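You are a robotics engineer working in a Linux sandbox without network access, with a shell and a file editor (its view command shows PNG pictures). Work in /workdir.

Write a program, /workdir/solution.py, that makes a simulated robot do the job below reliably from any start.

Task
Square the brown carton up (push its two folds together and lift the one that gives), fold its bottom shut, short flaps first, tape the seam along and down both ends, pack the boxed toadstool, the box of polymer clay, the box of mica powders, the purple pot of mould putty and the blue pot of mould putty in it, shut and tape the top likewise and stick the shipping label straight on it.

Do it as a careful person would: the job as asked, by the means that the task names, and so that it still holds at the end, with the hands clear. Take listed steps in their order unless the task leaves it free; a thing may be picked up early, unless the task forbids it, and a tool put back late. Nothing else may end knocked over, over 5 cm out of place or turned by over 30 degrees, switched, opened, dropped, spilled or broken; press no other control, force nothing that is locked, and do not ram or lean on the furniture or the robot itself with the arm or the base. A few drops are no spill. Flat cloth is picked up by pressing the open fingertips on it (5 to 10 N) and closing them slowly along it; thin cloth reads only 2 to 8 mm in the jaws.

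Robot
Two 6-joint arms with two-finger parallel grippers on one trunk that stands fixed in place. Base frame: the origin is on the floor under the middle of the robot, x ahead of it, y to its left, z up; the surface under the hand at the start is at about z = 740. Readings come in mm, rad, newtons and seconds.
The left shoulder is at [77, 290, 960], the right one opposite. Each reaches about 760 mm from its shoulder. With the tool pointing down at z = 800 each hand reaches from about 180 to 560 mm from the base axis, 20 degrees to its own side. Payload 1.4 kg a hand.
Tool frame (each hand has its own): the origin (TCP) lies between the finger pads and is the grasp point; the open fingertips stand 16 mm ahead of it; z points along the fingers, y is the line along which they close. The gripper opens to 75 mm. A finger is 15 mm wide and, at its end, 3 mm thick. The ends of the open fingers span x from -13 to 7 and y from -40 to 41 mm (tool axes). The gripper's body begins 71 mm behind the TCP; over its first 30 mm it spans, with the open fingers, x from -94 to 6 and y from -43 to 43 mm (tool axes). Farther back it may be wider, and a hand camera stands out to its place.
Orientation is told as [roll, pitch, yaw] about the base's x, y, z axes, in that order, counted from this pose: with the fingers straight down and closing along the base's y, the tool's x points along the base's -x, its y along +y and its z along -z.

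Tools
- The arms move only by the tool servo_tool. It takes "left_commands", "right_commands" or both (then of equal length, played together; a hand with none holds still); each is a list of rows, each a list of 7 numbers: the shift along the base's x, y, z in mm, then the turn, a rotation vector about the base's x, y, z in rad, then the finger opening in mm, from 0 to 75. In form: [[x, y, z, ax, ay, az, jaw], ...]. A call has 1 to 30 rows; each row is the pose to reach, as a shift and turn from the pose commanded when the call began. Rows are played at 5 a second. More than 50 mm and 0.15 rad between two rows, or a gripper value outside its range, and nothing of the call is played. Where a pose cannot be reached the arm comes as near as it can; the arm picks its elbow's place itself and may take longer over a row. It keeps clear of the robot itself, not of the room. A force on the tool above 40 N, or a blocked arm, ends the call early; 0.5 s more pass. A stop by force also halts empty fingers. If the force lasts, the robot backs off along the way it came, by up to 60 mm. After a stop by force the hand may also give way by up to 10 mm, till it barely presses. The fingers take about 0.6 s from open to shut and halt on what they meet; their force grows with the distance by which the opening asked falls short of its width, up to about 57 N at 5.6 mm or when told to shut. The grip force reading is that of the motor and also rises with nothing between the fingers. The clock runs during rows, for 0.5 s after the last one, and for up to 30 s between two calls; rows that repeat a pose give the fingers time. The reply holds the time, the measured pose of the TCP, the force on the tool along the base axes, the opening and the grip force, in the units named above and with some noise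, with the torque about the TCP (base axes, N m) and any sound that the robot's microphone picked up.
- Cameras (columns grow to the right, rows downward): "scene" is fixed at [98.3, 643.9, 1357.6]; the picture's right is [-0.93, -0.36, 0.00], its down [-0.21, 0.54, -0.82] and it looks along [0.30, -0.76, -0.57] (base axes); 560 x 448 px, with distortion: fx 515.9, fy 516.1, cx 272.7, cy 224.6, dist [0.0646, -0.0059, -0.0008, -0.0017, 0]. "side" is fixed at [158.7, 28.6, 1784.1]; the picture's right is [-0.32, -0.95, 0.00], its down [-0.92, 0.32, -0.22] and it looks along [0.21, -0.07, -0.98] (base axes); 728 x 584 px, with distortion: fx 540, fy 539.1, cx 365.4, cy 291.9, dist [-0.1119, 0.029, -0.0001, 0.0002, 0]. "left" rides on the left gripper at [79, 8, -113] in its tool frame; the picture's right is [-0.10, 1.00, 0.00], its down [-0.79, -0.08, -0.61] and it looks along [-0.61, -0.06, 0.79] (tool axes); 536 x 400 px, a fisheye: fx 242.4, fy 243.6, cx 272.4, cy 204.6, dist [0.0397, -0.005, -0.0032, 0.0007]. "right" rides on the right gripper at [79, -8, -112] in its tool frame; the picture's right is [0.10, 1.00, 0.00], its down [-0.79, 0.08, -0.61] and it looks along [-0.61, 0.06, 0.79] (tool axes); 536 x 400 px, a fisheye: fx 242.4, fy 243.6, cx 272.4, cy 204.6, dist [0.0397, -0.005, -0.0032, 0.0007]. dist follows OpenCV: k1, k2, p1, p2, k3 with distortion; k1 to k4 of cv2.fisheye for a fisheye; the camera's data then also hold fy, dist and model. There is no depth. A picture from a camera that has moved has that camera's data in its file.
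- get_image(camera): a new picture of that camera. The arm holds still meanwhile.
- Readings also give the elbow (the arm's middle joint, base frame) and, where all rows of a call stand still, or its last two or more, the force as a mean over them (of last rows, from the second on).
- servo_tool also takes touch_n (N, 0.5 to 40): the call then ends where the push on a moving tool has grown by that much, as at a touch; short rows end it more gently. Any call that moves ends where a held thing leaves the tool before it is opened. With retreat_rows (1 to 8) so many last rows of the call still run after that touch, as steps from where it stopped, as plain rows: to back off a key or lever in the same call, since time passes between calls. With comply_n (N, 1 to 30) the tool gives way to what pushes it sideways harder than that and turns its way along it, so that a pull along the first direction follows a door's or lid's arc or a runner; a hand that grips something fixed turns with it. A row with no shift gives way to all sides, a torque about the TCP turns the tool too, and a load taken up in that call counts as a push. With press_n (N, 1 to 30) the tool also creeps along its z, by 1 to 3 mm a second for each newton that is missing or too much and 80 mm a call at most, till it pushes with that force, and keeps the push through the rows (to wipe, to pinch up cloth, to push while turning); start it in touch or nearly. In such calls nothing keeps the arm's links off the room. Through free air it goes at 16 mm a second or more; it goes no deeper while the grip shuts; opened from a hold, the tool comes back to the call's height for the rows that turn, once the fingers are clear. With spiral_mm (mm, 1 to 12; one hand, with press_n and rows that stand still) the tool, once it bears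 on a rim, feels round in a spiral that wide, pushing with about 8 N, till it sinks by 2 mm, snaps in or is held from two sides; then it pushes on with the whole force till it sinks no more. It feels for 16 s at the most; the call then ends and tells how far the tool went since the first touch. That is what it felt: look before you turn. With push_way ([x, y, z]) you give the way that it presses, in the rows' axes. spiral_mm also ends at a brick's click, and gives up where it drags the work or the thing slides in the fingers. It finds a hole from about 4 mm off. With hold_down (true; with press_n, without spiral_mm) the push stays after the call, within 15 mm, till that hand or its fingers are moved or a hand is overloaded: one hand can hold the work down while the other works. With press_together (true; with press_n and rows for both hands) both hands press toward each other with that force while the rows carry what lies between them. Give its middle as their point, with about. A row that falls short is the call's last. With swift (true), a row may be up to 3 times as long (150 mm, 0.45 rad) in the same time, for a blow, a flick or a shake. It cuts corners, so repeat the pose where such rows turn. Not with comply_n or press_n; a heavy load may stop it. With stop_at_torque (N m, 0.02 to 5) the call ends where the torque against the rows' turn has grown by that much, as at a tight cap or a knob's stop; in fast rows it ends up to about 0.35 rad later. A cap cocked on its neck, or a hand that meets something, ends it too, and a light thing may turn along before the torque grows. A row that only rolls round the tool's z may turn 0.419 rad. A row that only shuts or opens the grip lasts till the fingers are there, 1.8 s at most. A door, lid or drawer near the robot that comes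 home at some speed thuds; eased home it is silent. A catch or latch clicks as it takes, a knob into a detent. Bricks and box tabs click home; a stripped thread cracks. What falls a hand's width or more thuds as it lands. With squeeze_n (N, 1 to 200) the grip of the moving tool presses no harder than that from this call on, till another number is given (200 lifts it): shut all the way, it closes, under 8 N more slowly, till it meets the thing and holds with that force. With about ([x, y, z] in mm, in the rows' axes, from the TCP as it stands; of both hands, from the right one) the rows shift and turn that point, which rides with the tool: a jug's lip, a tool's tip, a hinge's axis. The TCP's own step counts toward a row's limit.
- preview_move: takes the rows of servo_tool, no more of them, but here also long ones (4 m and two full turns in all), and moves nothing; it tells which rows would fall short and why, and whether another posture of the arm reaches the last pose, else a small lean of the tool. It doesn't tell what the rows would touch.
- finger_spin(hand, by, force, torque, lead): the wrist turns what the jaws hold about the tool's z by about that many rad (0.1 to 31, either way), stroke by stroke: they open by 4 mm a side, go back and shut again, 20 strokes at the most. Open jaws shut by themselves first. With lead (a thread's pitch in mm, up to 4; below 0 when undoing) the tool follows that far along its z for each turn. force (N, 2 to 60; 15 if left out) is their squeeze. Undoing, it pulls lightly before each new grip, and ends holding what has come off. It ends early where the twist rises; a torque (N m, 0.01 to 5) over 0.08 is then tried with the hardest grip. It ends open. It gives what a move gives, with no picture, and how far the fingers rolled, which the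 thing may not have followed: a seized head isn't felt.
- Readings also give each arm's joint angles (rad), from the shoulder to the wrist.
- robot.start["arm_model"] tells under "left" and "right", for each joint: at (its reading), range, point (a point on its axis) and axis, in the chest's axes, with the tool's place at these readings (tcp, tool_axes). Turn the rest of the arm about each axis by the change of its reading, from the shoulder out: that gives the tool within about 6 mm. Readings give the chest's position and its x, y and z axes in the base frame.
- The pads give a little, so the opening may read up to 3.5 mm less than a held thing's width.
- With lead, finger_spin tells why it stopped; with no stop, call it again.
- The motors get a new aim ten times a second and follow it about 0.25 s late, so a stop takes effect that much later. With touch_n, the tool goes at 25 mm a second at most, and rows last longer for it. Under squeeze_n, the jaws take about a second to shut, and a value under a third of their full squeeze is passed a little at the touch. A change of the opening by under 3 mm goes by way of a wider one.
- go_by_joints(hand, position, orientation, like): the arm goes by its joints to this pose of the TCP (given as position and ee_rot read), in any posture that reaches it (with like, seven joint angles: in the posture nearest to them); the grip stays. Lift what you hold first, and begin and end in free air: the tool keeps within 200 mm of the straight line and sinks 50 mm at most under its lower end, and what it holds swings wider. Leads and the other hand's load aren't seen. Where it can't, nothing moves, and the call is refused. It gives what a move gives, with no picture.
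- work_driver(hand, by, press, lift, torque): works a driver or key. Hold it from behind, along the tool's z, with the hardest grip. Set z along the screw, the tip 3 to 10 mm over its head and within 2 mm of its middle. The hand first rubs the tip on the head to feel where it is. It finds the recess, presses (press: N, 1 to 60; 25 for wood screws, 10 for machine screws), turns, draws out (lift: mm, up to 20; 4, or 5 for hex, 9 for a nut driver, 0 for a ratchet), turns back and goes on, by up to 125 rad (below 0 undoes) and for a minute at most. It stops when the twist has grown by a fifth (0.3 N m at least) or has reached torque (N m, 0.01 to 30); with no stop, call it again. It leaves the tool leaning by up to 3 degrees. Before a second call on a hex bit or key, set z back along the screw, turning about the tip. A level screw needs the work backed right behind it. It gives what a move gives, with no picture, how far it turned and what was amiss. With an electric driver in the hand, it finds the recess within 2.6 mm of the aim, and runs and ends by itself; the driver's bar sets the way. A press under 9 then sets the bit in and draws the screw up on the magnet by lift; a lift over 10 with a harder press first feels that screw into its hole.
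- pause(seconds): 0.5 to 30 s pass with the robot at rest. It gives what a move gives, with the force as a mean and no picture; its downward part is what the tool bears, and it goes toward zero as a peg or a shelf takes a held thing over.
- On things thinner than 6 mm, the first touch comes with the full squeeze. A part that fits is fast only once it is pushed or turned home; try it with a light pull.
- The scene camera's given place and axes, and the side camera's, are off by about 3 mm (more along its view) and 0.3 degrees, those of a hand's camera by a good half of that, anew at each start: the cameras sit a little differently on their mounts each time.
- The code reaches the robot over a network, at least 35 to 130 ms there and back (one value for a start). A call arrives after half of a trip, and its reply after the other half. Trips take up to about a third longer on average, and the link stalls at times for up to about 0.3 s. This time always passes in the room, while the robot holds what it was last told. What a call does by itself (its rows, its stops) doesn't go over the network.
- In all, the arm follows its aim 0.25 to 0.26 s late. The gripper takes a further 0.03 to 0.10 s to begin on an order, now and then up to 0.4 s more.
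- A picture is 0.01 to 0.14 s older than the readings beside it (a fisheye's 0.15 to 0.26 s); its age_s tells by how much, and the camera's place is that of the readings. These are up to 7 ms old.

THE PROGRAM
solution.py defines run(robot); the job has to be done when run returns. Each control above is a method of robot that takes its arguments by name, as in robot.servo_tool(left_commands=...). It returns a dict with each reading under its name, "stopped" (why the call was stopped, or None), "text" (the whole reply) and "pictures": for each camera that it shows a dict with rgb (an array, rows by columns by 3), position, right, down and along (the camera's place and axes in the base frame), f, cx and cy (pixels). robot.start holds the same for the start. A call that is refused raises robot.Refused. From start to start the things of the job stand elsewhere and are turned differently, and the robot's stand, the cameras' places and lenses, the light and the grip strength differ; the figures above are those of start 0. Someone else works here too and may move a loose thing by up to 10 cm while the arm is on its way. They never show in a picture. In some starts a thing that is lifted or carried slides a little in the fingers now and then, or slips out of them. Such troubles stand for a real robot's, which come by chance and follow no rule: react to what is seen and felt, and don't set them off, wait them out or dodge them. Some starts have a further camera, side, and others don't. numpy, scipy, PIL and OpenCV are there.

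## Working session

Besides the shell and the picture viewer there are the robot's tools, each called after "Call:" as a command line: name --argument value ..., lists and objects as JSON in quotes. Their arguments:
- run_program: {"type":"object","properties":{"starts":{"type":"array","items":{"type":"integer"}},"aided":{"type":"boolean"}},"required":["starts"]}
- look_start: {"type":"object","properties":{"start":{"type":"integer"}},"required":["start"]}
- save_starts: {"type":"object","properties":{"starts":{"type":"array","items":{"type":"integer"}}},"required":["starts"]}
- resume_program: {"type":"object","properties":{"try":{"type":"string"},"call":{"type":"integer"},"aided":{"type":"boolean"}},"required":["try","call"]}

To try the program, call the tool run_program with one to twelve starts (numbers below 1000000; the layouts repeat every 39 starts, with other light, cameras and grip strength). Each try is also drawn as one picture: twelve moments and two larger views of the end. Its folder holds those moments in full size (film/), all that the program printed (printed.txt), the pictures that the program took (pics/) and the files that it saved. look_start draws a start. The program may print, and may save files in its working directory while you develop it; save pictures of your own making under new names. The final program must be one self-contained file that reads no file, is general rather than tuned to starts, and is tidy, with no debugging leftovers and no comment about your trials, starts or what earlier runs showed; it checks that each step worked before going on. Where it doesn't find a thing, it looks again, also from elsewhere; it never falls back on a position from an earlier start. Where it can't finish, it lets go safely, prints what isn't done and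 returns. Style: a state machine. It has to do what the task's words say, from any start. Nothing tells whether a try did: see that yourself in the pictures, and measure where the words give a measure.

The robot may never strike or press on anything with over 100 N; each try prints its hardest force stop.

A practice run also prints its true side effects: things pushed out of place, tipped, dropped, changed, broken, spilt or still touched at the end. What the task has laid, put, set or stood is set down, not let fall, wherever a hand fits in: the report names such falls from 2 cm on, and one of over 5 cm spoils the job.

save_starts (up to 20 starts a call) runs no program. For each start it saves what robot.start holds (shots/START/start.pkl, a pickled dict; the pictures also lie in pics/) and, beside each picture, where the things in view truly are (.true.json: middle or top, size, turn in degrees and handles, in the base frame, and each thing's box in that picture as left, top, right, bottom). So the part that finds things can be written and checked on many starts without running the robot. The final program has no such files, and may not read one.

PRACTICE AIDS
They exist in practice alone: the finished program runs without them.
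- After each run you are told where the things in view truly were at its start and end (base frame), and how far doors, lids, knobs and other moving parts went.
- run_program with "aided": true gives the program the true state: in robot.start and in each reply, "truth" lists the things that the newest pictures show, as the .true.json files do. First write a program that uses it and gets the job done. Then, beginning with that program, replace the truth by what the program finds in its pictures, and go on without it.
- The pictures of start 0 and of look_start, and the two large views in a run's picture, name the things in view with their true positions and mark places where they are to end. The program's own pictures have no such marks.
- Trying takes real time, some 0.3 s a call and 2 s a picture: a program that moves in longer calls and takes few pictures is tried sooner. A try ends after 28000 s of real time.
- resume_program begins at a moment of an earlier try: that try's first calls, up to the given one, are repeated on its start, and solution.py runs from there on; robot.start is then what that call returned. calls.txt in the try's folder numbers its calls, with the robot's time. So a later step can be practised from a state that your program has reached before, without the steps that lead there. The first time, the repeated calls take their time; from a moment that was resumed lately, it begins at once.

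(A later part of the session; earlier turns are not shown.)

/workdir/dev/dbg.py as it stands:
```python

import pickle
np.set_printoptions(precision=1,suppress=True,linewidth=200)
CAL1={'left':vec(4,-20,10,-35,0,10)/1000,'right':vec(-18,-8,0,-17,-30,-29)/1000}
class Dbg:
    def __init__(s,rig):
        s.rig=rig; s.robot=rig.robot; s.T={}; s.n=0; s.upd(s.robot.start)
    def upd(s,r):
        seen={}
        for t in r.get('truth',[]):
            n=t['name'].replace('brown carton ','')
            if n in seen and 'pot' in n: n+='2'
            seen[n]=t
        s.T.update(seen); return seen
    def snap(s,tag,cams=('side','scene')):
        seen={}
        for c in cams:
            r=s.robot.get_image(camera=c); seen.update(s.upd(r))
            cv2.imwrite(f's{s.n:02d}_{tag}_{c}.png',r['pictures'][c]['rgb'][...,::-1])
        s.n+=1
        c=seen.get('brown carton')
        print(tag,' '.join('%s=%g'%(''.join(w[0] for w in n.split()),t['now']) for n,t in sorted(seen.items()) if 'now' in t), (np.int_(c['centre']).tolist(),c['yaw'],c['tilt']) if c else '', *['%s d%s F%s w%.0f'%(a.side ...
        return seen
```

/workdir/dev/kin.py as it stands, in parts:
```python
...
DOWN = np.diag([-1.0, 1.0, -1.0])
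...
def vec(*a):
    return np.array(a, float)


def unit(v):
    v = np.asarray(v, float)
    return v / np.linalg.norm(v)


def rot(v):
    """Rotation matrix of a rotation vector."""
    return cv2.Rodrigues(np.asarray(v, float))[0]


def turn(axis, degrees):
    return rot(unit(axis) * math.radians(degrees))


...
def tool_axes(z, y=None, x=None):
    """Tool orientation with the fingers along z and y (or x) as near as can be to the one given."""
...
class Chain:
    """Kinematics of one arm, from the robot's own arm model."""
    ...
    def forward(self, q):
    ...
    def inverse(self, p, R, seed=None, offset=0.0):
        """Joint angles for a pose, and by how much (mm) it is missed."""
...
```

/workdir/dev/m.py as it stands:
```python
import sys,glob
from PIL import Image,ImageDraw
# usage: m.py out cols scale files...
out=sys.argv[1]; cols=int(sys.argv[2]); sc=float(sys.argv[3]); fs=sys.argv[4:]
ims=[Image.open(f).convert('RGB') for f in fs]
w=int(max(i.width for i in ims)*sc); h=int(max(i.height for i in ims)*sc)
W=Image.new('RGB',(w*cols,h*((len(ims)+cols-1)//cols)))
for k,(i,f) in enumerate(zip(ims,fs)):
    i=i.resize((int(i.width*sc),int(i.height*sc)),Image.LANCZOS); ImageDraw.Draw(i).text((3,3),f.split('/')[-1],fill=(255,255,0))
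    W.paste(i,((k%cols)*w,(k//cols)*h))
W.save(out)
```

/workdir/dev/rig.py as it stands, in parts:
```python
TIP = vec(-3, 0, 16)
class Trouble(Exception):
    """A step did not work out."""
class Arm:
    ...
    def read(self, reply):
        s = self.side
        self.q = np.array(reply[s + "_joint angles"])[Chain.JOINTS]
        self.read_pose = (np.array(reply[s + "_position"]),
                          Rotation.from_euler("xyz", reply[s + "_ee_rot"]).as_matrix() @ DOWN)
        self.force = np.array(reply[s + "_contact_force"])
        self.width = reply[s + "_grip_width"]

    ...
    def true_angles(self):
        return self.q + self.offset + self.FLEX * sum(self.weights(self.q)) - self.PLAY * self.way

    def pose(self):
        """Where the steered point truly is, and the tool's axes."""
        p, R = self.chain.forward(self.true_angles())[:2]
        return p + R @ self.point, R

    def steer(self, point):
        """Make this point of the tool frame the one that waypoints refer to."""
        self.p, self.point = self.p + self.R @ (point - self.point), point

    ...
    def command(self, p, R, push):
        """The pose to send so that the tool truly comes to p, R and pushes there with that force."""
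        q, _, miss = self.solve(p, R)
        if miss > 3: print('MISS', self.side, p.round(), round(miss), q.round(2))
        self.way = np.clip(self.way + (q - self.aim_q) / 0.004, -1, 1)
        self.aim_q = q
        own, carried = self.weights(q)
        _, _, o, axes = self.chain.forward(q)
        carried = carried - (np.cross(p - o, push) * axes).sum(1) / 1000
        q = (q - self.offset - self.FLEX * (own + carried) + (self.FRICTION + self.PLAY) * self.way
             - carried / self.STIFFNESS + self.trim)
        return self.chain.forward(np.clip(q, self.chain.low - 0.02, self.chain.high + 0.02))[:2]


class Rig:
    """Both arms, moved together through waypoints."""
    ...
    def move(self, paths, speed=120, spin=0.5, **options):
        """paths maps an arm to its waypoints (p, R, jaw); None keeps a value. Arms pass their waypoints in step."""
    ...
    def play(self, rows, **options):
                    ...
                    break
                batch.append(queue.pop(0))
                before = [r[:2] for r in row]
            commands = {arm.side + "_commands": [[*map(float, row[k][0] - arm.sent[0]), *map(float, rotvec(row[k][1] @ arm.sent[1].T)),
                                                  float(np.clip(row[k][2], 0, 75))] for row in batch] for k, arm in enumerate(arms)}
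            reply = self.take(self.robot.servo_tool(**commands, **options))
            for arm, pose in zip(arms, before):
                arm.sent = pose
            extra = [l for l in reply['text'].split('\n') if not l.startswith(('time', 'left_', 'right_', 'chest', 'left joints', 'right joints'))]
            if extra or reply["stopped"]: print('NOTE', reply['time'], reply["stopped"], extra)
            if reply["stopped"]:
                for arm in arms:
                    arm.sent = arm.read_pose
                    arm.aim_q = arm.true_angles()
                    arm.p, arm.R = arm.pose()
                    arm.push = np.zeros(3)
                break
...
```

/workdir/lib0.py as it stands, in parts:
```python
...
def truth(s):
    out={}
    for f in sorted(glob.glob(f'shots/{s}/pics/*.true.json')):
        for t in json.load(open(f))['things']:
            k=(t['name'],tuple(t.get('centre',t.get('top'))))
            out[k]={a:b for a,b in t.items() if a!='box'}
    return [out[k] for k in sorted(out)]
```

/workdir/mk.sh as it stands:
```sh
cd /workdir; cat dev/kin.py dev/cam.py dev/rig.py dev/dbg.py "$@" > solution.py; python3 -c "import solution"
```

```bash
cd /workdir; cat > dev/e3.py <<'E'
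def run(robot):
    rig=Rig(robot); L,R=rig.arms; D=Dbg(rig)
    for a in rig.arms: a.offset=CAL1[a.side]; a.aim_q=a.true_angles(); a.p,a.R=a.pose()
    x=505; yl=140
    RL=tool_axes(vec(0,-.35,-.9),x=-X); RR=tool_axes(vec(0,.55,-.8),x=-X)
    rig.move({L:[(vec(x,yl+12,860),RL,0),(vec(x,yl+12,750),)],R:[(vec(x,yl-372,860),RR,0),(vec(x,yl-372,750),)]})
    rig.move({L:[(vec(x,yl+12,740),None,None,-4*Z)],R:[(vec(x,yl-372,745),None,None,-4*Z)]},speed=30)
    D.snap('down',())
    rig.move({L:[(vec(x,yl+3,740),None,None,-4*Z-4*Y)],R:[(vec(x,yl-360,745),None,None,-4*Z+8*Y)]},speed=10)
    D.snap('p',('side',))
    rig.move({R:[(vec(x,yl-360,765),None,None,8*Y)]},speed=20)
    D.snap('lift',('side','right'))
    for f in (15,20,25,30,34):
        rig.move({L:[(None,None,None,-Y*(f-4)-6*Z)],R:[(vec(x,yl-360,755+f),None,None,Y*f-Z*f*.08)]},speed=4)
        T=D.snap('push%d'%f,('side',))
        if D.T['left wall']['now']>8: break
    def arc(a): return (vec(x,yl-210-150*math.cos(math.radians(a))-3,742+150*math.sin(math.radians(a))-min(a,60)/4),None,None,Y*2)
    rig.move({R:[arc(30)],L:[(None,None,None,-2*Y-4*Z)]},speed=40)
    D.snap('a30')
    rig.move({R:[arc(a) for a in range(35,91,5)]},speed=60)
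    D.snap('a90')
    rig.move({R:[(R.p-Y*60,None,None,0*Y)],L:[(None,None,None,0*Y)]},speed=60)
    D.snap('rel')
    robot.pause(seconds=10)
    D.snap('rel10')
E
sh mk.sh dev/e3.py
```

```text
(no output)
```

Call:
run_program --starts '[1]' --aided true

```text
start 1: the program ran to its end; ended at 40 s after 29 calls; force stops 0; side effects: pk carton right is still touched; pk carton left is still touched; picture: runs/006_start1/film.png
truly, at the start (base frame, mm): brown carton middle [505.0, 35.0, 742.0], turned -90.0 degrees; boxed toadstool middle [611.0, 346.0, 761.0], turned 155.0 degrees; brown carton inside top [460.0, 35.0, 818.0], turned -90.0 degrees; box of polymer clay middle [553.0, 222.0, 757.0], turned -32.0 degrees; box of mica powders middle [638.0, 186.0, 756.0], turned -100.0 degrees; pot of mould putty middle [460.0, 227.0, 761.0], turned 107.0 degrees; pot of mould putty middle [417.0, 336.0, 761.0], turned 16.0 degrees; shipping label middle [675.0, -285.0, 815.0], turned -90.0 degrees; brown carton left bottom flap middle [420.0, 65.0, 748.0], turned to 0.0 degrees (shut 90.0, open 0.0); red tape gun middle [469.0, -378.0, 769.0], turned 6.0 degrees; brown carton front bottom flap middle [416.0, 35.0, 742.0], turned to 0.0 degrees (shut 90.0, open 0.0); brown carton left wall middle [505.0, 65.0, 748.0], turned to 2.0 degrees (shut 90.0, open 0.0); brown carton left top flap middle [590.0, 65.0, 748.0], turned to 0.0 degrees (shut 90.0, open 0.0); brown carton right bottom flap middle [420.0, -145.0, 744.0], turned to -0.0 degrees (shut 90.0, open 0.0); brown carton front top flap middle [594.0, 35.0, 742.0], turned to 0.0 degrees (shut 90.0, open 0.0); brown carton back bottom flap middle [416.0, -115.0, 751.0], turned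 to 0.0 degrees (shut 90.0, open 0.0)
truly, at the end (base frame, mm): boxed toadstool middle [611.0, 346.0, 761.0], turned 155.0 degrees; brown carton inside top [465.0, 93.0, 854.0], turned -89.0 degrees; box of polymer clay middle [553.0, 222.0, 757.0], turned -32.0 degrees; box of mica powders middle [642.0, 208.0, 756.0], turned -102.0 degrees; pot of mould putty middle [460.0, 227.0, 761.0], turned 107.0 degrees; pot of mould putty middle [417.0, 336.0, 761.0], turned 16.0 degrees; shipping label middle [675.0, -285.0, 815.0], turned -90.0 degrees; brown carton left wall middle [509.0, 94.0, 777.0], turned to 2.0 degrees (shut 90.0, open 0.0); brown carton right wall middle [512.0, -101.0, 855.0], turned to 2.0 degrees (shut 90.0, open 0.0); brown carton left bottom flap middle [425.0, 94.0, 777.0], turned to 0.0 degrees (shut 90.0, open 0.0); brown carton right bottom flap middle [427.0, -102.0, 855.0], turned to -0.0 degrees (shut 90.0, open 0.0); brown carton back wall middle [512.0, -71.0, 849.0], turned to 178.0 degrees (shut 90.0, open 0.0); brown carton left top flap middle [594.0, 95.0, 776.0], turned to 0.0 degrees (shut 90.0, open 0.0); brown carton right top flap middle [597.0, -100.0, 854.0], turned to -0.0 degrees (shut 90.0, open 0.0); brown carton front bottom flap middle [421.0, 63.0, 783.0], turned to -0.0 degrees (shut 90.0, open 0.0); brown carton back bottom flap middle [423.0, -72.0, 849.0], turned to 0.0 degrees (shut 90.0, open 0.0)
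truly, parts that move: brown carton left bottom flap turns from 90 (shut) to 0 (open) degrees: 0 at the start, 0 to 0 on the way, 0 at the end; brown carton front bottom flap turns from 90 (shut) to 0 (open) degrees: 0 at the start, 0 to 0 on the way, -0 at the end; brown carton left wall turns from 90 (shut) to 0 (open) degrees: 2 at the start, 2 to 2 on the way, 2 at the end; brown carton left top flap turns from 90 (shut) to 0 (open) degrees: 0 at the start, 0 to 0 on the way, 0 at the end; brown carton right bottom flap turns from 90 (shut) to 0 (open) degrees: -0 at the start, -0 to -0 on the way, -0 at the end; brown carton front top flap turns from 90 (shut) to 0 (open) degrees: 0 at the start, 0 to 0 on the way, 0 at the end; brown carton back bottom flap turns from 90 (shut) to 0 (open) degrees: 0 at the start, 0 to 0 on the way, 0 at the end; brown carton back wall turns from 90 (shut) to 0 (open) degrees: 178 at the start, 178 to 178 on the way, 178 at the end
down   l d[-5.5  2.6 -3.2] F[-5.  1.  7.] w0 r d[-1.1 -0.  -6.3] F[-3.  1.  5.] w0
p bbf=0 btf=0 bw=178 fbf=0 lbf=0 ltf=0 lw=2 rbf=-0 ([506, 47, 742], -91.0, 0) l d[-4.6  7.  -2.7] F[-2.  8.  4.] w0 r d[-7.4 11.2 -8.1] F[-6. -5.  1.] w0
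lift bbf=0 btf=0 bw=178 fbf=0 lbf=0 ltf=0 lw=2 rbf=-0 rw=2 ([507, 47, 750], -91.0, 4) l d[-4.1  7.3 -2. ] F[-2.  8.  6.] w0 r d[-3.4 12.7  0.5] F[-2. -7. -3.] w0
push15 bbf=0 bw=178 fbf=0 lbf=0 ltf=0 lw=2 rbf=-0 rw=2 ([507, 48, 752], -90.0, 5) l d[-4.8  4.7 -2.3] F[-7. 14.  7.] w0 r d[-1.5 15.5  2.4] F[ -2. -12.  -0.] w0
push20 bbf=0 bw=178 fbf=0 lbf=0 ltf=0 lw=2 rbf=-0 rw=2 ([508, 48, 754], -90.0, 6) l d[-5.   3.6 -2. ] F[ 0. 18.  7.] w0 r d[-0.7 18.6  3.8] F[ -0. -16.   0.] w0
push25 bbf=0 bw=178 fbf=0 lbf=0 ltf=0 lw=2 rbf=-0 rw=2 ([508, 49, 757], -90.0, 8) l d[-4.8  1.8 -1. ] F[-8. 24.  7.] w0 r d[ 0.7 21.4 10.1] F[ -6. -20.   1.] w0
push30 bbf=0 bw=178 fbf=0 lbf=0 ltf=0 lw=2 rbf=-0 rw=2 ([509, 49, 759], -90.0, 9) l d[-5.6 -0.6 -0.7] F[-4. 28.  7.] w0 r d[ 1.5 23.7 11.5] F[  0. -26.   3.] w0
push34 bbf=0 bw=178 fbf=0 lbf=0 ltf=0 lw=2 rbf=-0 rw=2 ([509, 49, 761], -89.0, 11) l d[-5.7 -1.4 -0. ] F[-3. 33.  6.] w0 r d[ 2.5 26.7 16.2] F[ -2. -28.   3.] w0
a30 bbf=0 bw=178 fbf=0 lbf=0 ltf=0 lw=2 rbf=-0 rtf=-0 rw=2 ([507, 49, 762], -90.0, 11) l d[-4.1  7.8 -3.1] F[-2.  4.  6.] w0 r d[-0.5  0.3 -4.3] F[ 0. -2. -2.] w0
a90 bbf=0 bw=178 fbf=-0 lbf=0 ltf=0 lw=2 rbf=-0 rtf=-0 rw=2  l d[-3.5 10.7 -2.9] F[-4.  6.  7.] w0 r d[ 36.9 -95.    4.9] F[ -4. -22.   7.] w0
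rel bbf=0 bw=178 fbf=-0 lbf=0 ltf=0 lw=2 rbf=-0 rtf=-0 rw=2  l d[-2.7 17.5 -2.2] F[2. 5. 2.] w0 r d[  6.5 -36.3  -4.5] F[ 4. -6.  4.] w0
rel10 bbf=0 bw=178 fbf=-0 lbf=0 ltf=0 lw=2 rbf=-0 rtf=-0 rw=2  l d[-2.7 17.5 -2.2] F[2. 5. 2.] w0 r d[  6.5 -36.3  -4.5] F[ 4. -6.  4.] w0
```

```bash
cd /workdir; sed -i 's/RL=tool_axes(vec(0,-.35,-.9),x=-X)/RL=tool_axes(vec(0,-.57,-.82),x=-X)/; s/yl-372,860),RR,0)/yl-372,860),RR,10)/' dev/e3.py; sed -i "s/D.snap('lift',('side','right'))/D.snap('lift',('side','right','left'))/" dev/e3.py; sh mk.sh dev/e3.py
```

```text
(no output)
```

Call:
run_program --starts '[1]' --aided true

```text
start 1: the program ran to its end; ended at 32 s after 22 calls; force stops 0; side effects: pk carton is still touched; picture: runs/007_start1/film.png
truly, at the start (base frame, mm): brown carton middle [505.0, 35.0, 742.0], turned -90.0 degrees; boxed toadstool middle [611.0, 346.0, 761.0], turned 155.0 degrees; brown carton inside top [460.0, 35.0, 818.0], turned -90.0 degrees; box of polymer clay middle [553.0, 222.0, 757.0], turned -32.0 degrees; box of mica powders middle [638.0, 186.0, 756.0], turned -100.0 degrees; pot of mould putty middle [460.0, 227.0, 761.0], turned 107.0 degrees; pot of mould putty middle [417.0, 336.0, 761.0], turned 16.0 degrees; shipping label middle [675.0, -285.0, 815.0], turned -90.0 degrees; brown carton left bottom flap middle [420.0, 65.0, 748.0], turned to 0.0 degrees (shut 90.0, open 0.0); red tape gun middle [469.0, -378.0, 769.0], turned 6.0 degrees; brown carton front bottom flap middle [416.0, 35.0, 742.0], turned to 0.0 degrees (shut 90.0, open 0.0); brown carton left wall middle [505.0, 65.0, 748.0], turned to 2.0 degrees (shut 90.0, open 0.0); brown carton left top flap middle [590.0, 65.0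, 748.0], turned to 0.0 degrees (shut 90.0, open 0.0); brown carton right bottom flap middle [420.0, -145.0, 744.0], turned to -0.0 degrees (shut 90.0, open 0.0); brown carton front top flap middle [594.0, 35.0, 742.0], turned to 0.0 degrees (shut 90.0, open 0.0); brown carton back bottom flap middle [416.0, -115.0, 751.0], turned to 0.0 degrees (shut 90.0, open 0.0)
truly, at the end (base frame, mm): brown carton middle [504.0, 43.0, 742.0], turned -90.0 degrees; boxed toadstool middle [611.0, 346.0, 761.0], turned 155.0 degrees; brown carton inside top [460.0, 43.0, 818.0], turned -90.0 degrees; box of polymer clay middle [553.0, 222.0, 757.0], turned -32.0 degrees; box of mica powders middle [638.0, 189.0, 756.0], turned -101.0 degrees; pot of mould putty middle [460.0, 227.0, 761.0], turned 107.0 degrees; pot of mould putty middle [417.0, 336.0, 761.0], turned 16.0 degrees; shipping label middle [675.0, -285.0, 815.0], turned -90.0 degrees; brown carton left wall middle [505.0, 87.0, 787.0], turned to 33.4 degrees (shut 90.0, open 0.0); brown carton back wall middle [504.0, -82.0, 828.0], turned to 146.6 degrees (shut 90.0, open 0.0); brown carton left bottom flap middle [420.0, 87.0, 787.0], turned to 0.0 degrees (shut 90.0, open 0.0); brown carton right wall middle [504.0, -126.0, 783.0], turned to 33.4 degrees (shut 90.0, open 0.0); brown carton back bottom flap middle [416.0, -82.0, 828.0], turned to 0.0 degrees (shut 90.0, open 0.0); brown carton left top flap middle [589.0, 87.0, 787.0], turned to 0.0 degrees (shut 90.0, open 0.0); brown carton back top flap middle [593.0, -82.0, 828.0], turned to 0.0 degrees (shut 90.0, open 0.0); brown carton right bottom flap middle [419.0, -125.0, 783.0], turned to -0.0 degrees (shut 90.0, open 0.0)
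truly, parts that move: brown carton left bottom flap turns from 90 (shut) to 0 (open) degrees: 0 at the start, 0 to 0 on the way, 0 at the end; brown carton front bottom flap turns from 90 (shut) to 0 (open) degrees: 0 at the start, 0 to 0.2 on the way, 0.2 at the end; brown carton left wall turns from 90 (shut) to 0 (open) degrees: 2 at the start, 2 to 91.4 on the way, 33.4 at the end; brown carton left top flap turns from 90 (shut) to 0 (open) degrees: 0 at the start, 0 to 0 on the way, 0 at the end; brown carton right bottom flap turns from 90 (shut) to 0 (open) degrees: -0 at the start, -0 to -0 on the way, -0 at the end; brown carton front top flap turns from 90 (shut) to 0 (open) degrees: 0 at the start, 0 to 0 on the way, 0 at the end; brown carton back bottom flap turns from 90 (shut) to 0 (open) degrees: 0 at the start, 0 to 0 on the way, 0 at the end; brown carton back wall turns from 90 (shut) to 0 (open) degrees: 178 at the start, 88.6 to 178 on the way, 146.6 at the end
down   l d[-4.8  3.2 -2. ] F[-9. -0.  8.] w0 r d[-1.2 -1.2 -5.5] F[-8.  1.  6.] w10
p bbf=0 bw=178 fbf=0 lbf=0 ltf=0 lw=2 rbf=-0 ([505, 45, 742], -90.0, 0) l d[-2.3  4.  -2. ] F[-3.  7.  5.] w0 r d[-2.2  3.6 -4.7] F[ 4. -8.  2.] w9
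lift bbf=0 bw=178 fbf=0 lbf=0 ltf=0 lw=2 rbf=-0 rtf=-0 rw=2 ([505, 45, 749], -90.0, 3) l d[-2.3  4.  -2. ] F[-1.  7.  6.] w0 r d[-2.5  4.8 -1.6] F[-1. -8. -3.] w9
push15 bw=166.8 fbf=0 lbf=0 ltf=0 lw=13.2 rbf=-0 rtf=-0 rw=13.2 ([505, 45, 742], -90.0, 0) l d[-2.8  2.6 -1.7] F[-5. 14.  8.] w0 r d[-2.2  9.5  0.3] F[ -1. -15.   1.] w9
a30 bw=172.6 fbf=0.1 lbf=0 ltf=0 lw=7.4 rbf=-0 rtf=-0 rw=7.4 ([505, 46, 757], -90.0, 8) l d[-2.1  4.9 -2. ] F[1. 5. 6.] w0 r d[ 0.7 -7.5 -4.1] F[-1. -5. -2.] w10
a90 bw=88.6 fbf=0.2 lbf=0 ltf=0 lw=91.4 rbf=-0 rtf=-0 rw=91.4 ([505, 43, 743], -90.0, 1) l d[-2.2  4.9 -2.7] F[-1.  5.  6.] w0 r d[1.  4.1 9.5] F[-8. -4.  1.] w10
rel bbf=0 btf=0 bw=144.5 lbf=0 ltf=0 lw=35.5 rbf=-0 rw=35.5 ([504, 43, 742], -90.0, 0) l d[-1.8  4.7 -1.7] F[1. 0. 2.] w0 r d[-1.1 -0.3 -0.8] F[ 4.  1. -2.] w10
rel10 bbf=0 btf=0 bw=146.6 lbf=0 ltf=0 lw=33.4 rbf=-0 rw=33.4 ([504, 43, 742], -90.0, 0) l d[-1.8  4.7 -1.7] F[1. 0. 2.] w0 r d[-1.1 -0.3 -0.8] F[ 4.  1. -2.] w10
```

```bash
cd /workdir; cat > dev/e4.py <<'E'
CAM={'left':(vec(79,8,-113),unit([-.61,-.06,.79])),'right':(vec(79,-8,-112),unit([-.61,.06,.79]))}
def look_from(a,c,d,hint):
    """camera at c looking along d, fingers bent towards hint"""
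    d=unit(d); h=unit(hint-d*(hint@d)); z=d*.79+h*.61; x=-d*.61+h*.79
    R=tool_axes(z,x=x); return c-R@CAM[a.side][0]+R@a.point,R
def run(robot):
    rig=Rig(robot); L,R=rig.arms; D=Dbg(rig)
    for a in rig.arms: a.offset=CAL1[a.side]; a.aim_q=a.true_angles(); a.p,a.R=a.pose()
    G=turn(Z,6); gc=vec(469,-378,769); out=[]
    def pic(c):
        r=robot.get_image(camera=c); out.append((r['pictures'][c],[(a.chain.forward(a.true_angles())[:2],a.read_pose) for a in rig.arms],r['truth'])); print([t for t in r['truth'] if 'tape' in t['name']])
    for u,v,z in ((-60,-15,1020),(40,7,1000),(143,-52,930)):
        c=gc+G@vec(u,v,0); c[2]=z
        rig.move({R:[look_from(R,c,-Z,X)]}); pic('right')
    h=gc+G@vec(-62,-17,-13)
    rig.move({R:[(h+100*Z,G@DOWN,60),(h+40*Z,)]}); pic('right')
    rig.move({R:[(h,)]},speed=40)
    rig.move({R:[(None,None,0)]*4}); pic('right'); print(R.width)
    rig.move({R:[(h+170*Z,)]},speed=60); print(robot.pause(seconds=1)['right_contact_force'],R.pose()[0]-R.p,(R.true_angles()-R.aim_q)*1000); pic('right')
    rig.move({R:[(h+140*Z,)]},speed=60); print(robot.pause(seconds=1)['right_contact_force'],R.pose()[0]-R.p,(R.true_angles()-R.aim_q)*1000)
    R.steer(TIP+DOWN.T@vec(205,-35,13))
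    n=vec(480,0,900)
    rig.move({R:[(n,turn(Z,60)@DOWN)],L:[(vec(350,300,1000),turn(Y,-30)@DOWN)]})
    rig.move({L:[look_from(L,n+vec(-30,100,0),vec(.3,-1,0),Z)]}); pic('left'); pic('side')
    rig.move({L:[look_from(L,n+vec(-30,140,0),vec(.2,-1,0),Z)]})
    rig.move({R:[(n,turn(Z,120)@DOWN)]}); pic('left')
    rig.move({R:[(n,turn(Z,10)@DOWN)]}); pic('left')
    rig.move({R:[(n,turn(Z,10)@turn(X,80)@DOWN)]}); pic('left'); pic('side'); pic('scene'); pic('right')
    pickle.dump(out,open('log.pkl','wb'))
E
sh mk.sh dev/e4.py
```

```text
(no output)
```

Call:
run_program --starts '[1]' --aided true

```text
start 1: the program ran to its end; ended at 56 s after 36 calls; force stops 0; side effects: pk putty a is still touched; picture: runs/008_start1/film.png
truly, at the start (base frame, mm): brown carton middle [505.0, 35.0, 742.0], turned -90.0 degrees; boxed toadstool middle [611.0, 346.0, 761.0], turned 155.0 degrees; brown carton inside top [460.0, 35.0, 818.0], turned -90.0 degrees; box of polymer clay middle [553.0, 222.0, 757.0], turned -32.0 degrees; box of mica powders middle [638.0, 186.0, 756.0], turned -100.0 degrees; pot of mould putty middle [460.0, 227.0, 761.0], turned 107.0 degrees; pot of mould putty middle [417.0, 336.0, 761.0], turned 16.0 degrees; shipping label middle [675.0, -285.0, 815.0], turned -90.0 degrees; brown carton left bottom flap middle [420.0, 65.0, 748.0], turned to 0.0 degrees (shut 90.0, open 0.0); red tape gun middle [469.0, -378.0, 769.0], turned 6.0 degrees; brown carton front bottom flap middle [416.0, 35.0, 742.0], turned to 0.0 degrees (shut 90.0, open 0.0); brown carton left wall middle [505.0, 65.0, 748.0], turned to 2.0 degrees (shut 90.0, open 0.0); brown carton left top flap middle [590.0, 65.0, 748.0], turned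 to 0.0 degrees (shut 90.0, open 0.0); brown carton right bottom flap middle [420.0, -145.0, 744.0], turned to -0.0 degrees (shut 90.0, open 0.0); brown carton front top flap middle [594.0, 35.0, 742.0], turned to 0.0 degrees (shut 90.0, open 0.0); brown carton back bottom flap middle [416.0, -115.0, 751.0], turned to 0.0 degrees (shut 90.0, open 0.0)
truly, at the end (base frame, mm): boxed toadstool middle [611.0, 346.0, 761.0], turned 155.0 degrees; brown carton inside top [460.0, 35.0, 818.0], turned -90.0 degrees; box of polymer clay middle [610.0, 224.0, 757.0], turned 8.0 degrees; box of mica powders middle [658.0, 187.0, 756.0], turned -115.0 degrees; pot of mould putty middle [554.0, 192.0, 761.0], turned 103.0 degrees; pot of mould putty middle [417.0, 336.0, 761.0], turned 16.0 degrees; shipping label middle [675.0, -285.0, 815.0], turned -90.0 degrees; brown carton left wall middle [505.0, 65.0, 748.0], turned to 2.0 degrees (shut 90.0, open 0.0); brown carton left top flap middle [590.0, 65.0, 748.0], turned to 0.0 degrees (shut 90.0, open 0.0); brown carton front top flap middle [594.0, 35.0, 742.0], turned to 0.0 degrees (shut 90.0, open 0.0); brown carton left bottom flap middle [420.0, 65.0, 748.0], turned to 0.0 degrees (shut 90.0, open 0.0); brown carton front bottom flap middle [416.0, 35.0, 742.0], turned to 0.0 degrees (shut 90.0, open 0.0); brown carton back wall middle [505.0, -115.0, 751.0], turned to 178.0 degrees (shut 90.0, open 0.0); brown carton back top flap middle [594.0, -115.0, 751.0], turned to 0.0 degrees (shut 90.0, open 0.0); brown carton back bottom flap middle [416.0, -115.0, 751.0], turned to 0.0 degrees (shut 90.0, open 0.0); leaflet middle [824.0, 120.0, 873.0], turned -90.0 degrees
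truly, parts that move: brown carton left bottom flap turns from 90 (shut) to 0 (open) degrees: 0 at the start, 0 to 0 on the way, 0 at the end; brown carton front bottom flap turns from 90 (shut) to 0 (open) degrees: 0 at the start, 0 to 0 on the way, 0 at the end; brown carton left wall turns from 90 (shut) to 0 (open) degrees: 2 at the start, 2 to 2 on the way, 2 at the end; brown carton left top flap turns from 90 (shut) to 0 (open) degrees: 0 at the start, 0 to 0 on the way, 0 at the end; brown carton right bottom flap turns from 90 (shut) to 0 (open) degrees: -0 at the start, -0 to -0 on the way, -0 at the end; brown carton front top flap turns from 90 (shut) to 0 (open) degrees: 0 at the start, 0 to 0 on the way, 0 at the end; brown carton back bottom flap turns from 90 (shut) to 0 (open) degrees: 0 at the start, 0 to 0 on the way, 0 at the end; brown carton back wall turns from 90 (shut) to 0 (open) degrees: 178 at the start, 178 to 178 on the way, 178 at the end
.5  0.3  2. ]
MISS left [486.  -9. 923.] 318 [ 0.3  1.9  0.6 -1.5  0.5  2. ]
MISS left [491. -21. 920.] 333 [ 0.3  2.   0.4 -1.5  0.6  2. ]
MISS left [496. -32. 917.] 337 [ 0.4  2.   0.4 -1.5  0.7  2. ]
MISS left [501. -44. 914.] 336 [ 0.4  2.   0.4 -1.4  0.7  2. ]
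NOTE 43.6 stopped in row 18 (left hand): the arm was blocked; the commanded pose is now the measured one ['the left forearm leant on something, up to 25 N', 'stops so far: 1', 'stopped in row 18 (left hand): the arm was blocked; the commanded pose is now the measured one']
[]
[]
MISS left [506.  17. 865.] 32 [ 0.2  1.4  1.2 -1.5  0.2  2. ]
MISS left [505.  15. 868.] 65 [ 0.2  1.5  1.1 -1.5  0.2  2. ]
MISS left [503.  13. 871.] 100 [ 0.2  1.6  0.9 -1.5  0.2  2. ]
MISS left [502.  12. 875.] 138 [ 0.2  1.8  0.7 -1.5  0.2  2. ]
MISS left [501.  10. 878.] 181 [ 0.2  2.   0.4 -1.5  0.2  2. ]
MISS left [500.   9. 881.] 197 [ 0.2  2.   0.4 -1.5  0.3  2. ]
MISS left [499.   7. 884.] 213 [ 0.2  2.   0.4 -1.5  0.3  2. ]
MISS left [497.   5. 888.] 230 [ 0.2  2.   0.4 -1.5  0.3  2. ]
MISS left [496.   4. 891.] 247 [ 0.3  2.   0.4 -1.5  0.3  2. ]
MISS left [495.   2. 894.] 264 [ 0.3  2.   0.4 -1.5  0.4  2. ]
MISS left [494.   0. 898.] 281 [ 0.3  2.   0.4 -1.5  0.4  2. ]
MISS left [493.  -1. 901.] 296 [ 0.3  2.   0.4 -1.5  0.4  2. ]
MISS left [491.  -3. 904.] 311 [ 0.3  2.   0.4 -1.5  0.4  2. ]
MISS left [490.  -4. 907.] 326 [ 0.3  2.   0.4 -1.4  0.5  2. ]
MISS left [489.  -6. 911.] 342 [ 0.3  2.   0.4 -1.4  0.5  2. ]
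MISS left [488.  -8. 914.] 358 [ 0.3  2.   0.4 -1.4  0.5  2. ]
NOTE 45.5 stopped in row 5 (left hand): the arm was blocked; the commanded pose is now the measured one ['the left forearm leant on something, up to 29 N', 'stops so far: 2', 'stopped in row 5 (left hand): the arm was blocked; the commanded pose is now the measured one']
MISS right [480.   0. 900.] 14 [ 0.3  1.   0.6  1.5  1.6 -1.8]
NOTE 48.2 None ['stops so far: 2']
[]
NOTE 51.4 None ['right hand out of reach, approached as far as the arm can: row 12 (row 12: joint 6 at its end (1 is at the shoulder); short by 4.0 mm and 0.017 rad)', 'stops so far: 2']
NOTE 52.1 None ['right hand out of reach, approached as far as the arm can: row 1 (row 1: joint 6 at its end (1 is at the shoulder); short by 20.0 mm and 0.087 rad)', 'stops so far: 2']
[]
NOTE 55.6 None ['right hand out of reach, approached as far as the arm can: row 14 (row 14: joint 6 at its end (1 is at the shoulder); short by 2.0 mm and 0.105 rad)', 'stops so far: 2']
[]
[]
[]
[]
```

```bash
cd /workdir; ls runs/008_start1/pics/*.png | tail -n +5 > /tmp/l; python3 dev/m.py pics/a.png 3 1.15 $(sed -n '2p;3p;5p;7p;9p;10p;11p;13p;14p' /tmp/l); grep -v "^\[{" runs/008_start1/printed.txt | head -40
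```

```text
MISS right [ 404. -409.  883.] 27 [-0.6  0.   2.4  0.2  1.1  2. ]
MISS right [ 408. -409.  880.] 53 [-0.6  0.   2.5  0.2  1.1  2. ]
MISS right [ 412. -408.  877.] 80 [-0.6  0.   2.5  0.1  1.1  2. ]
MISS right [ 416. -408.  874.] 106 [-0.6  0.   2.5  0.   1.2  2. ]
MISS right [ 420. -408.  872.] 132 [-0.5  0.   2.6 -0.   1.2  2. ]
MISS right [ 424. -407.  869.] 157 [-0.5  0.   2.6 -0.1  1.3  2. ]
MISS right [ 444. -401.  865.] 167 [-0.4  0.1  2.6 -0.1  1.3  2. ]
MISS right [ 463. -394.  861.] 175 [-0.4  0.1  2.5 -0.1  1.3  2. ]
MISS right [ 483. -388.  857.] 182 [-0.3  0.2  2.5 -0.1  1.4  2. ]
MISS right [ 502. -381.  853.] 189 [-0.3  0.3  2.4 -0.2  1.4  2. ]
MISS right [ 521. -375.  849.] 195 [-0.3  0.3  2.3 -0.2  1.4  2. ]
MISS right [ 539. -383.  837.] 193 [-0.3  0.4  2.2 -0.2  1.4  2. ]
MISS right [ 558. -391.  825.] 192 [-0.3  0.5  2.2 -0.2  1.4  2. ]
MISS right [ 576. -399.  814.] 191 [-0.3  0.6  2.1 -0.2  1.4  2. ]
MISS right [ 594. -407.  802.] 190 [-0.3  0.7  2.  -0.2  1.4  2. ]
MISS right [ 612. -415.  790.] 189 [-0.3  0.8  1.9 -0.1  1.4  2. ]
MISS right [ 630. -423.  779.] 189 [-0.3  0.9  1.8 -0.1  1.4  2. ]
MISS right [ 623. -422.  781.] 210 [-0.3  0.8  1.8 -0.2  1.4  2. ]
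MISS right [ 616. -421.  784.] 231 [-0.3  0.8  1.9 -0.2  1.5  2. ]
MISS right [ 609. -421.  786.] 252 [-0.3  0.8  2.  -0.2  1.5  2. ]
MISS right [ 601. -420.  789.] 273 [-0.3  0.7  2.  -0.2  1.5  2. ]
MISS right [ 594. -419.  791.] 294 [-0.2  0.7  2.1 -0.2  1.6  2. ]
MISS right [ 587. -419.  794.] 315 [-0.2  0.7  2.1 -0.2  1.6  2. ]
MISS right [ 580. -418.  796.] 337 [-0.2  0.7  2.1 -0.2  1.6  2. ]
MISS right [ 573. -417.  799.] 358 [-0.2  0.6  2.2 -0.2  1.7  2. ]
MISS right [ 566. -417.  801.] 380 [-0.2  0.6  2.2 -0.2  1.7  2. ]
MISS right [ 559. -416.  804.] 402 [-0.2  0.6  2.2 -0.2  1.7  2. ]
MISS right [ 552. -415.  806.] 424 [-0.2  0.5  2.3 -0.2  1.8  2. ]
MISS right [ 544. -414.  809.] 446 [-0.2  0.5  2.3 -0.1  1.8  2. ]
MISS right [ 537. -414.  811.] 468 [-0.2  0.5  2.3 -0.1  1.8  2. ]
MISS right [ 530. -413.  814.] 490 [-0.1  0.4  2.3 -0.   1.8  2. ]
MISS right [ 523. -412.  816.] 511 [-0.1  0.4  2.4  0.   1.8  2. ]
MISS right [ 516. -412.  819.] 533 [-0.1  0.3  2.4  0.1  1.8  2. ]
MISS right [ 509. -411.  821.] 554 [-0.1  0.3  2.4  0.1  1.8  2. ]
MISS right [ 502. -410.  824.] 575 [-0.1  0.3  2.4  0.2  1.8  2. ]
MISS right [ 495. -410.  826.] 593 [-0.1  0.2  2.4  0.2  1.8  2. ]
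MISS right [ 487. -409.  829.] 607 [-0.2  0.1  2.5  0.2  1.7  2. ]
NOTE 16.7 None ['right hand out of reach, approached as far as the arm can: row 22 (row 22: joint 6 at its end (1 is at the shoulder); short by 5.0 mm and 0.14 rad)']
NOTE 17.5 None ['right hand out of reach, approached as far as the arm can: row 1 (row 1: joint 6 at its end (1 is at the shoulder); short by 4.0 mm and 0.087 rad)']
NOTE 18.3 None ['right hand out of reach, approached as far as the arm can: row 1 (row 1: joint 6 at its end (1 is at the shoulder); short by 3.0 mm and 0.087 rad)']
```

View /workdir/pics/a.png

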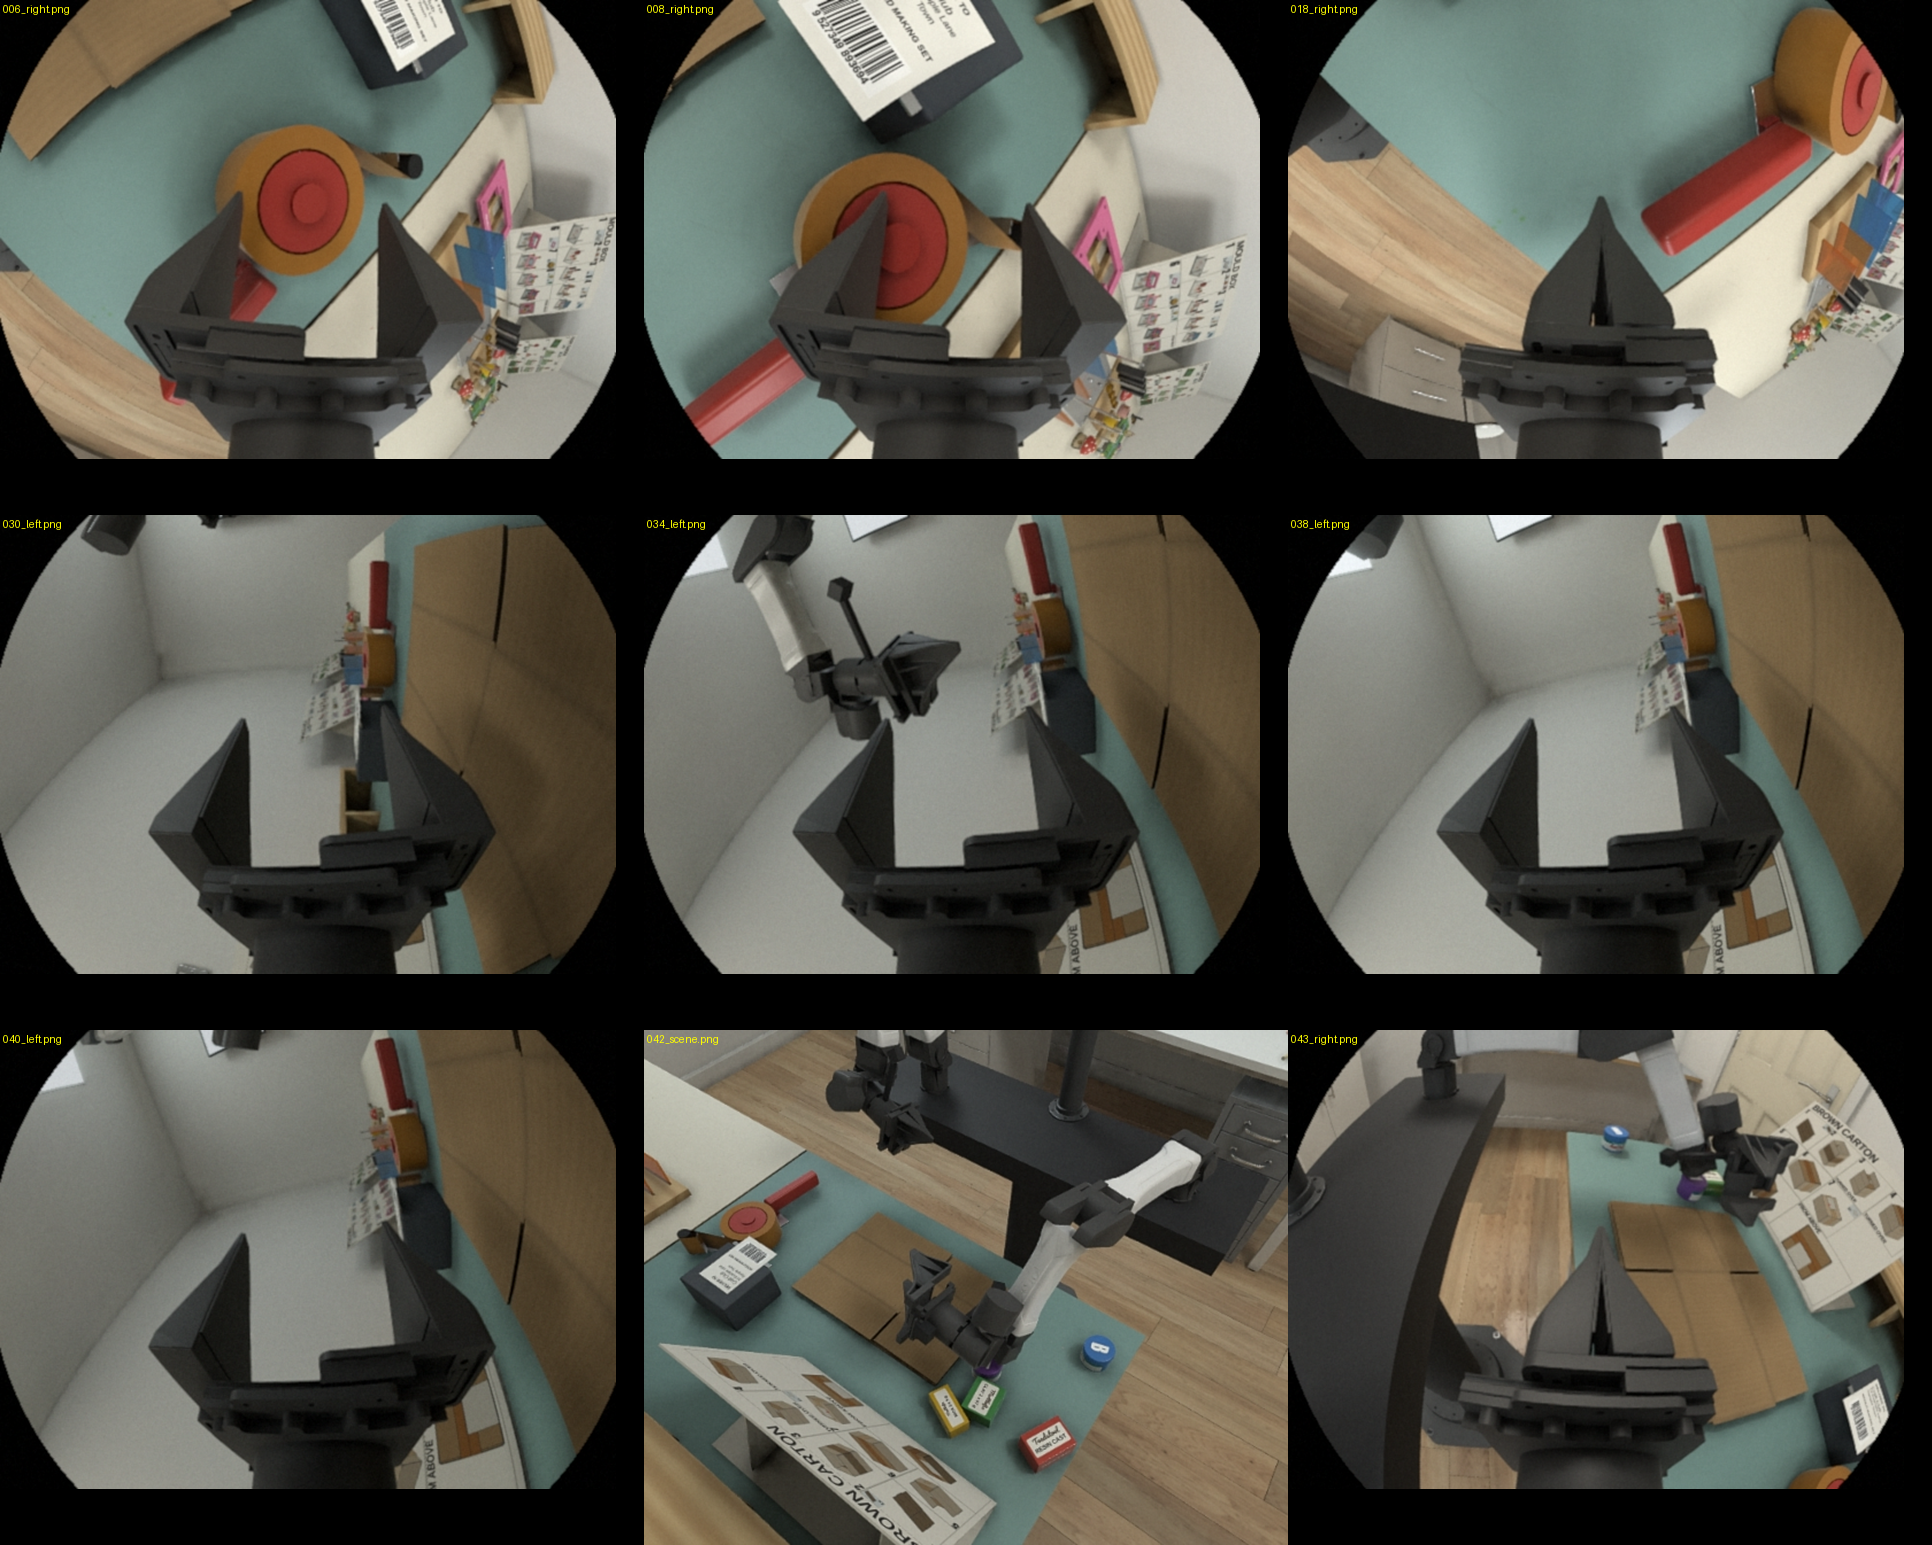

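```bash
cd /workdir; cat > dev/dry.py <<'E'
import sys,pickle,os,numpy as np
sys.path.insert(0,'/workdir'); import solution as S
class Fake:
    class Refused(Exception): pass
    def __init__(s,n):
        s.start=pickle.load(open(f'/workdir/shots/{n}/start.pkl','rb'))
        from lib0 import truth
        s.start['truth']=truth(n); s.r=dict(s.start); s.r['text']='time'
        s.ch={k:S.Chain(s.start,k) for k in ('left','right')}
        s.cmd={k:s.ch[k].forward(s.ch[k].q0)[:2] for k in s.ch}; s.q={k:s.ch[k].q0 for k in s.ch}
    def servo_tool(s,**k):
        for a in s.ch:
            if a+'_commands' in k:
                p,R=s.cmd[a]
                for row in k[a+'_commands']:
                    s.cmd[a]=(p+row[:3],S.rot(row[3:6])@R); s.q[a],e=s.ch[a].inverse(*s.cmd[a],s.q[a])
                s.r[a+'_joint angles']=np.insert(s.q[a],2,0); s.r[a+'_grip_width']=row[6]; s.r[a+'_position']=s.cmd[a][0]
                s.r[a+'_ee_rot']=S.Rotation.from_matrix(s.cmd[a][1]@S.DOWN).as_euler('xyz'); n=len(k[a+'_commands'])
        s.r['time']+=n/5+.5
        return dict(s.r)
    def pause(s,seconds): return dict(s.r)
    def get_image(s,camera): return dict(s.r)
f=Fake(int(sys.argv[1]) if len(sys.argv)>1 else 1); os.makedirs('/tmp/dry',exist_ok=True); os.chdir('/tmp/dry')
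S.run(f); print('time',f.r['time'])
E
python3 - <<'E'
s=open('dev/rig.py').read()
s=s.replace("if miss > 3: print('MISS', self.side, p.round(), round(miss), q.round(2))","""if miss > 10:
            raise Trouble(f"the {self.side} hand cannot reach {p.round()} {miss:.0f} {q.round(2).tolist()}")""")
s=s.replace("'left joints', 'right joints'","'left joints', 'right joints', 'stops so', 'stopped'")
open('dev/rig.py','w').write(s)
s=open('dev/e4.py').read()
a=s.index("    for u,v,z in"); b=s.index("    h=gc+")
s=s[:a]+"""    rig.move({R:[(vec(430,-400,880),DOWN)]}); pic('right')
    rig.move({R:[look_from(R,vec(530,-380,990),-Z+.4*X,-Y)]}); pic('right')
    rig.move({R:[look_from(R,vec(600,-410,930),-Z+.6*X,-Y)]}); pic('right')
    rig.move({R:[look_from(R,vec(620,-400,930),-Z+.7*X,-Y)]}); pic('right')
    rig.move({R:[(R.p+50*Z-30*X,)]})
"""+s[b:]
a=s.index("    n=vec(480"); b=s.index("    pickle.dump")
s=s[:a]+"""    n=vec(550,-20,880)
    rig.move({R:[(n,turn(Z,50)@DOWN)],L:[(vec(350,250,900),turn(Z,-40)@turn(Y,-40)@DOWN)]})
    rig.move({L:[look_from(L,n+vec(-70,70,0),vec(1,-1,-.5),-Z)]}); pic('left'); pic('side')
    rig.move({R:[(n,turn(Z,90)@DOWN)]}); pic('left')
    rig.move({R:[(n,turn(Z,50)@DOWN)]})
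    rig.move({R:[(n,turn(Z,50)@turn(X,40)@DOWN)]}); pic('left'); pic('side'); pic('scene'); pic('right')
"""+s[b:]
s=s.replace("; print([t for t in r['truth'] if 'tape' in t['name']])","")
open('dev/e4.py','w').write(s)
E
sh mk.sh dev/e4.py; python3 dev/dry.py 2>&1 | tail -20
```

```text
0.0
[0.3, 0.0, 0.5] [ 0.8 -0.   5.2] [-3.9 -8.5 -9.6  7.1 -7.5  6.6]
[0.3, 0.0, 0.5] [-1.5  0.6 -6.1] [-3.9 11.8  8.  -6.8 -7.6  6.6]
Traceback (most recent call last):
  File "/workdir/dev/dry.py", line 24, in <module>
    S.run(f); print('time',f.r['time'])
    ~~~~~^^^
  File "/workdir/solution.py", line 337, in run
    rig.move({R:[(n,turn(Z,50)@turn(X,40)@DOWN)]}); pic('left'); pic('side'); pic('scene'); pic('right')
    ~~~~~~~~^^^^^^^^^^^^^^^^^^^^^^^^^^^^^^^^^^^^^^
  File "/workdir/solution.py", line 251, in move
    rows[arm].append(arm.command(p + t * shift, rot(t * twist) @ R, push + t * more) + (jaw + t * opening,))
                     ~~~~~~~~~~~^^^^^^^^^^^^^^^^^^^^^^^^^^^^^^^^^^^^^^^^^^^^^^^^^^^^
  File "/workdir/solution.py", line 214, in command
    raise Trouble(f"the {self.side} hand cannot reach {p.round()} {miss:.0f} {q.round(2).tolist()}")
solution.Trouble: the right hand cannot reach [550. -20. 880.] 21 [0.28, 0.81, 1.1, 1.46, 1.16, -0.65]
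```

```bash
cd /workdir; sed -i 's/turn(Z,50)@turn(X,40)@DOWN/turn(Z,50)@turn(X,-45)@DOWN/' dev/e4.py; sh mk.sh dev/e4.py; python3 dev/dry.py 2>&1 | tail -1
```

```text
time 34.8
```

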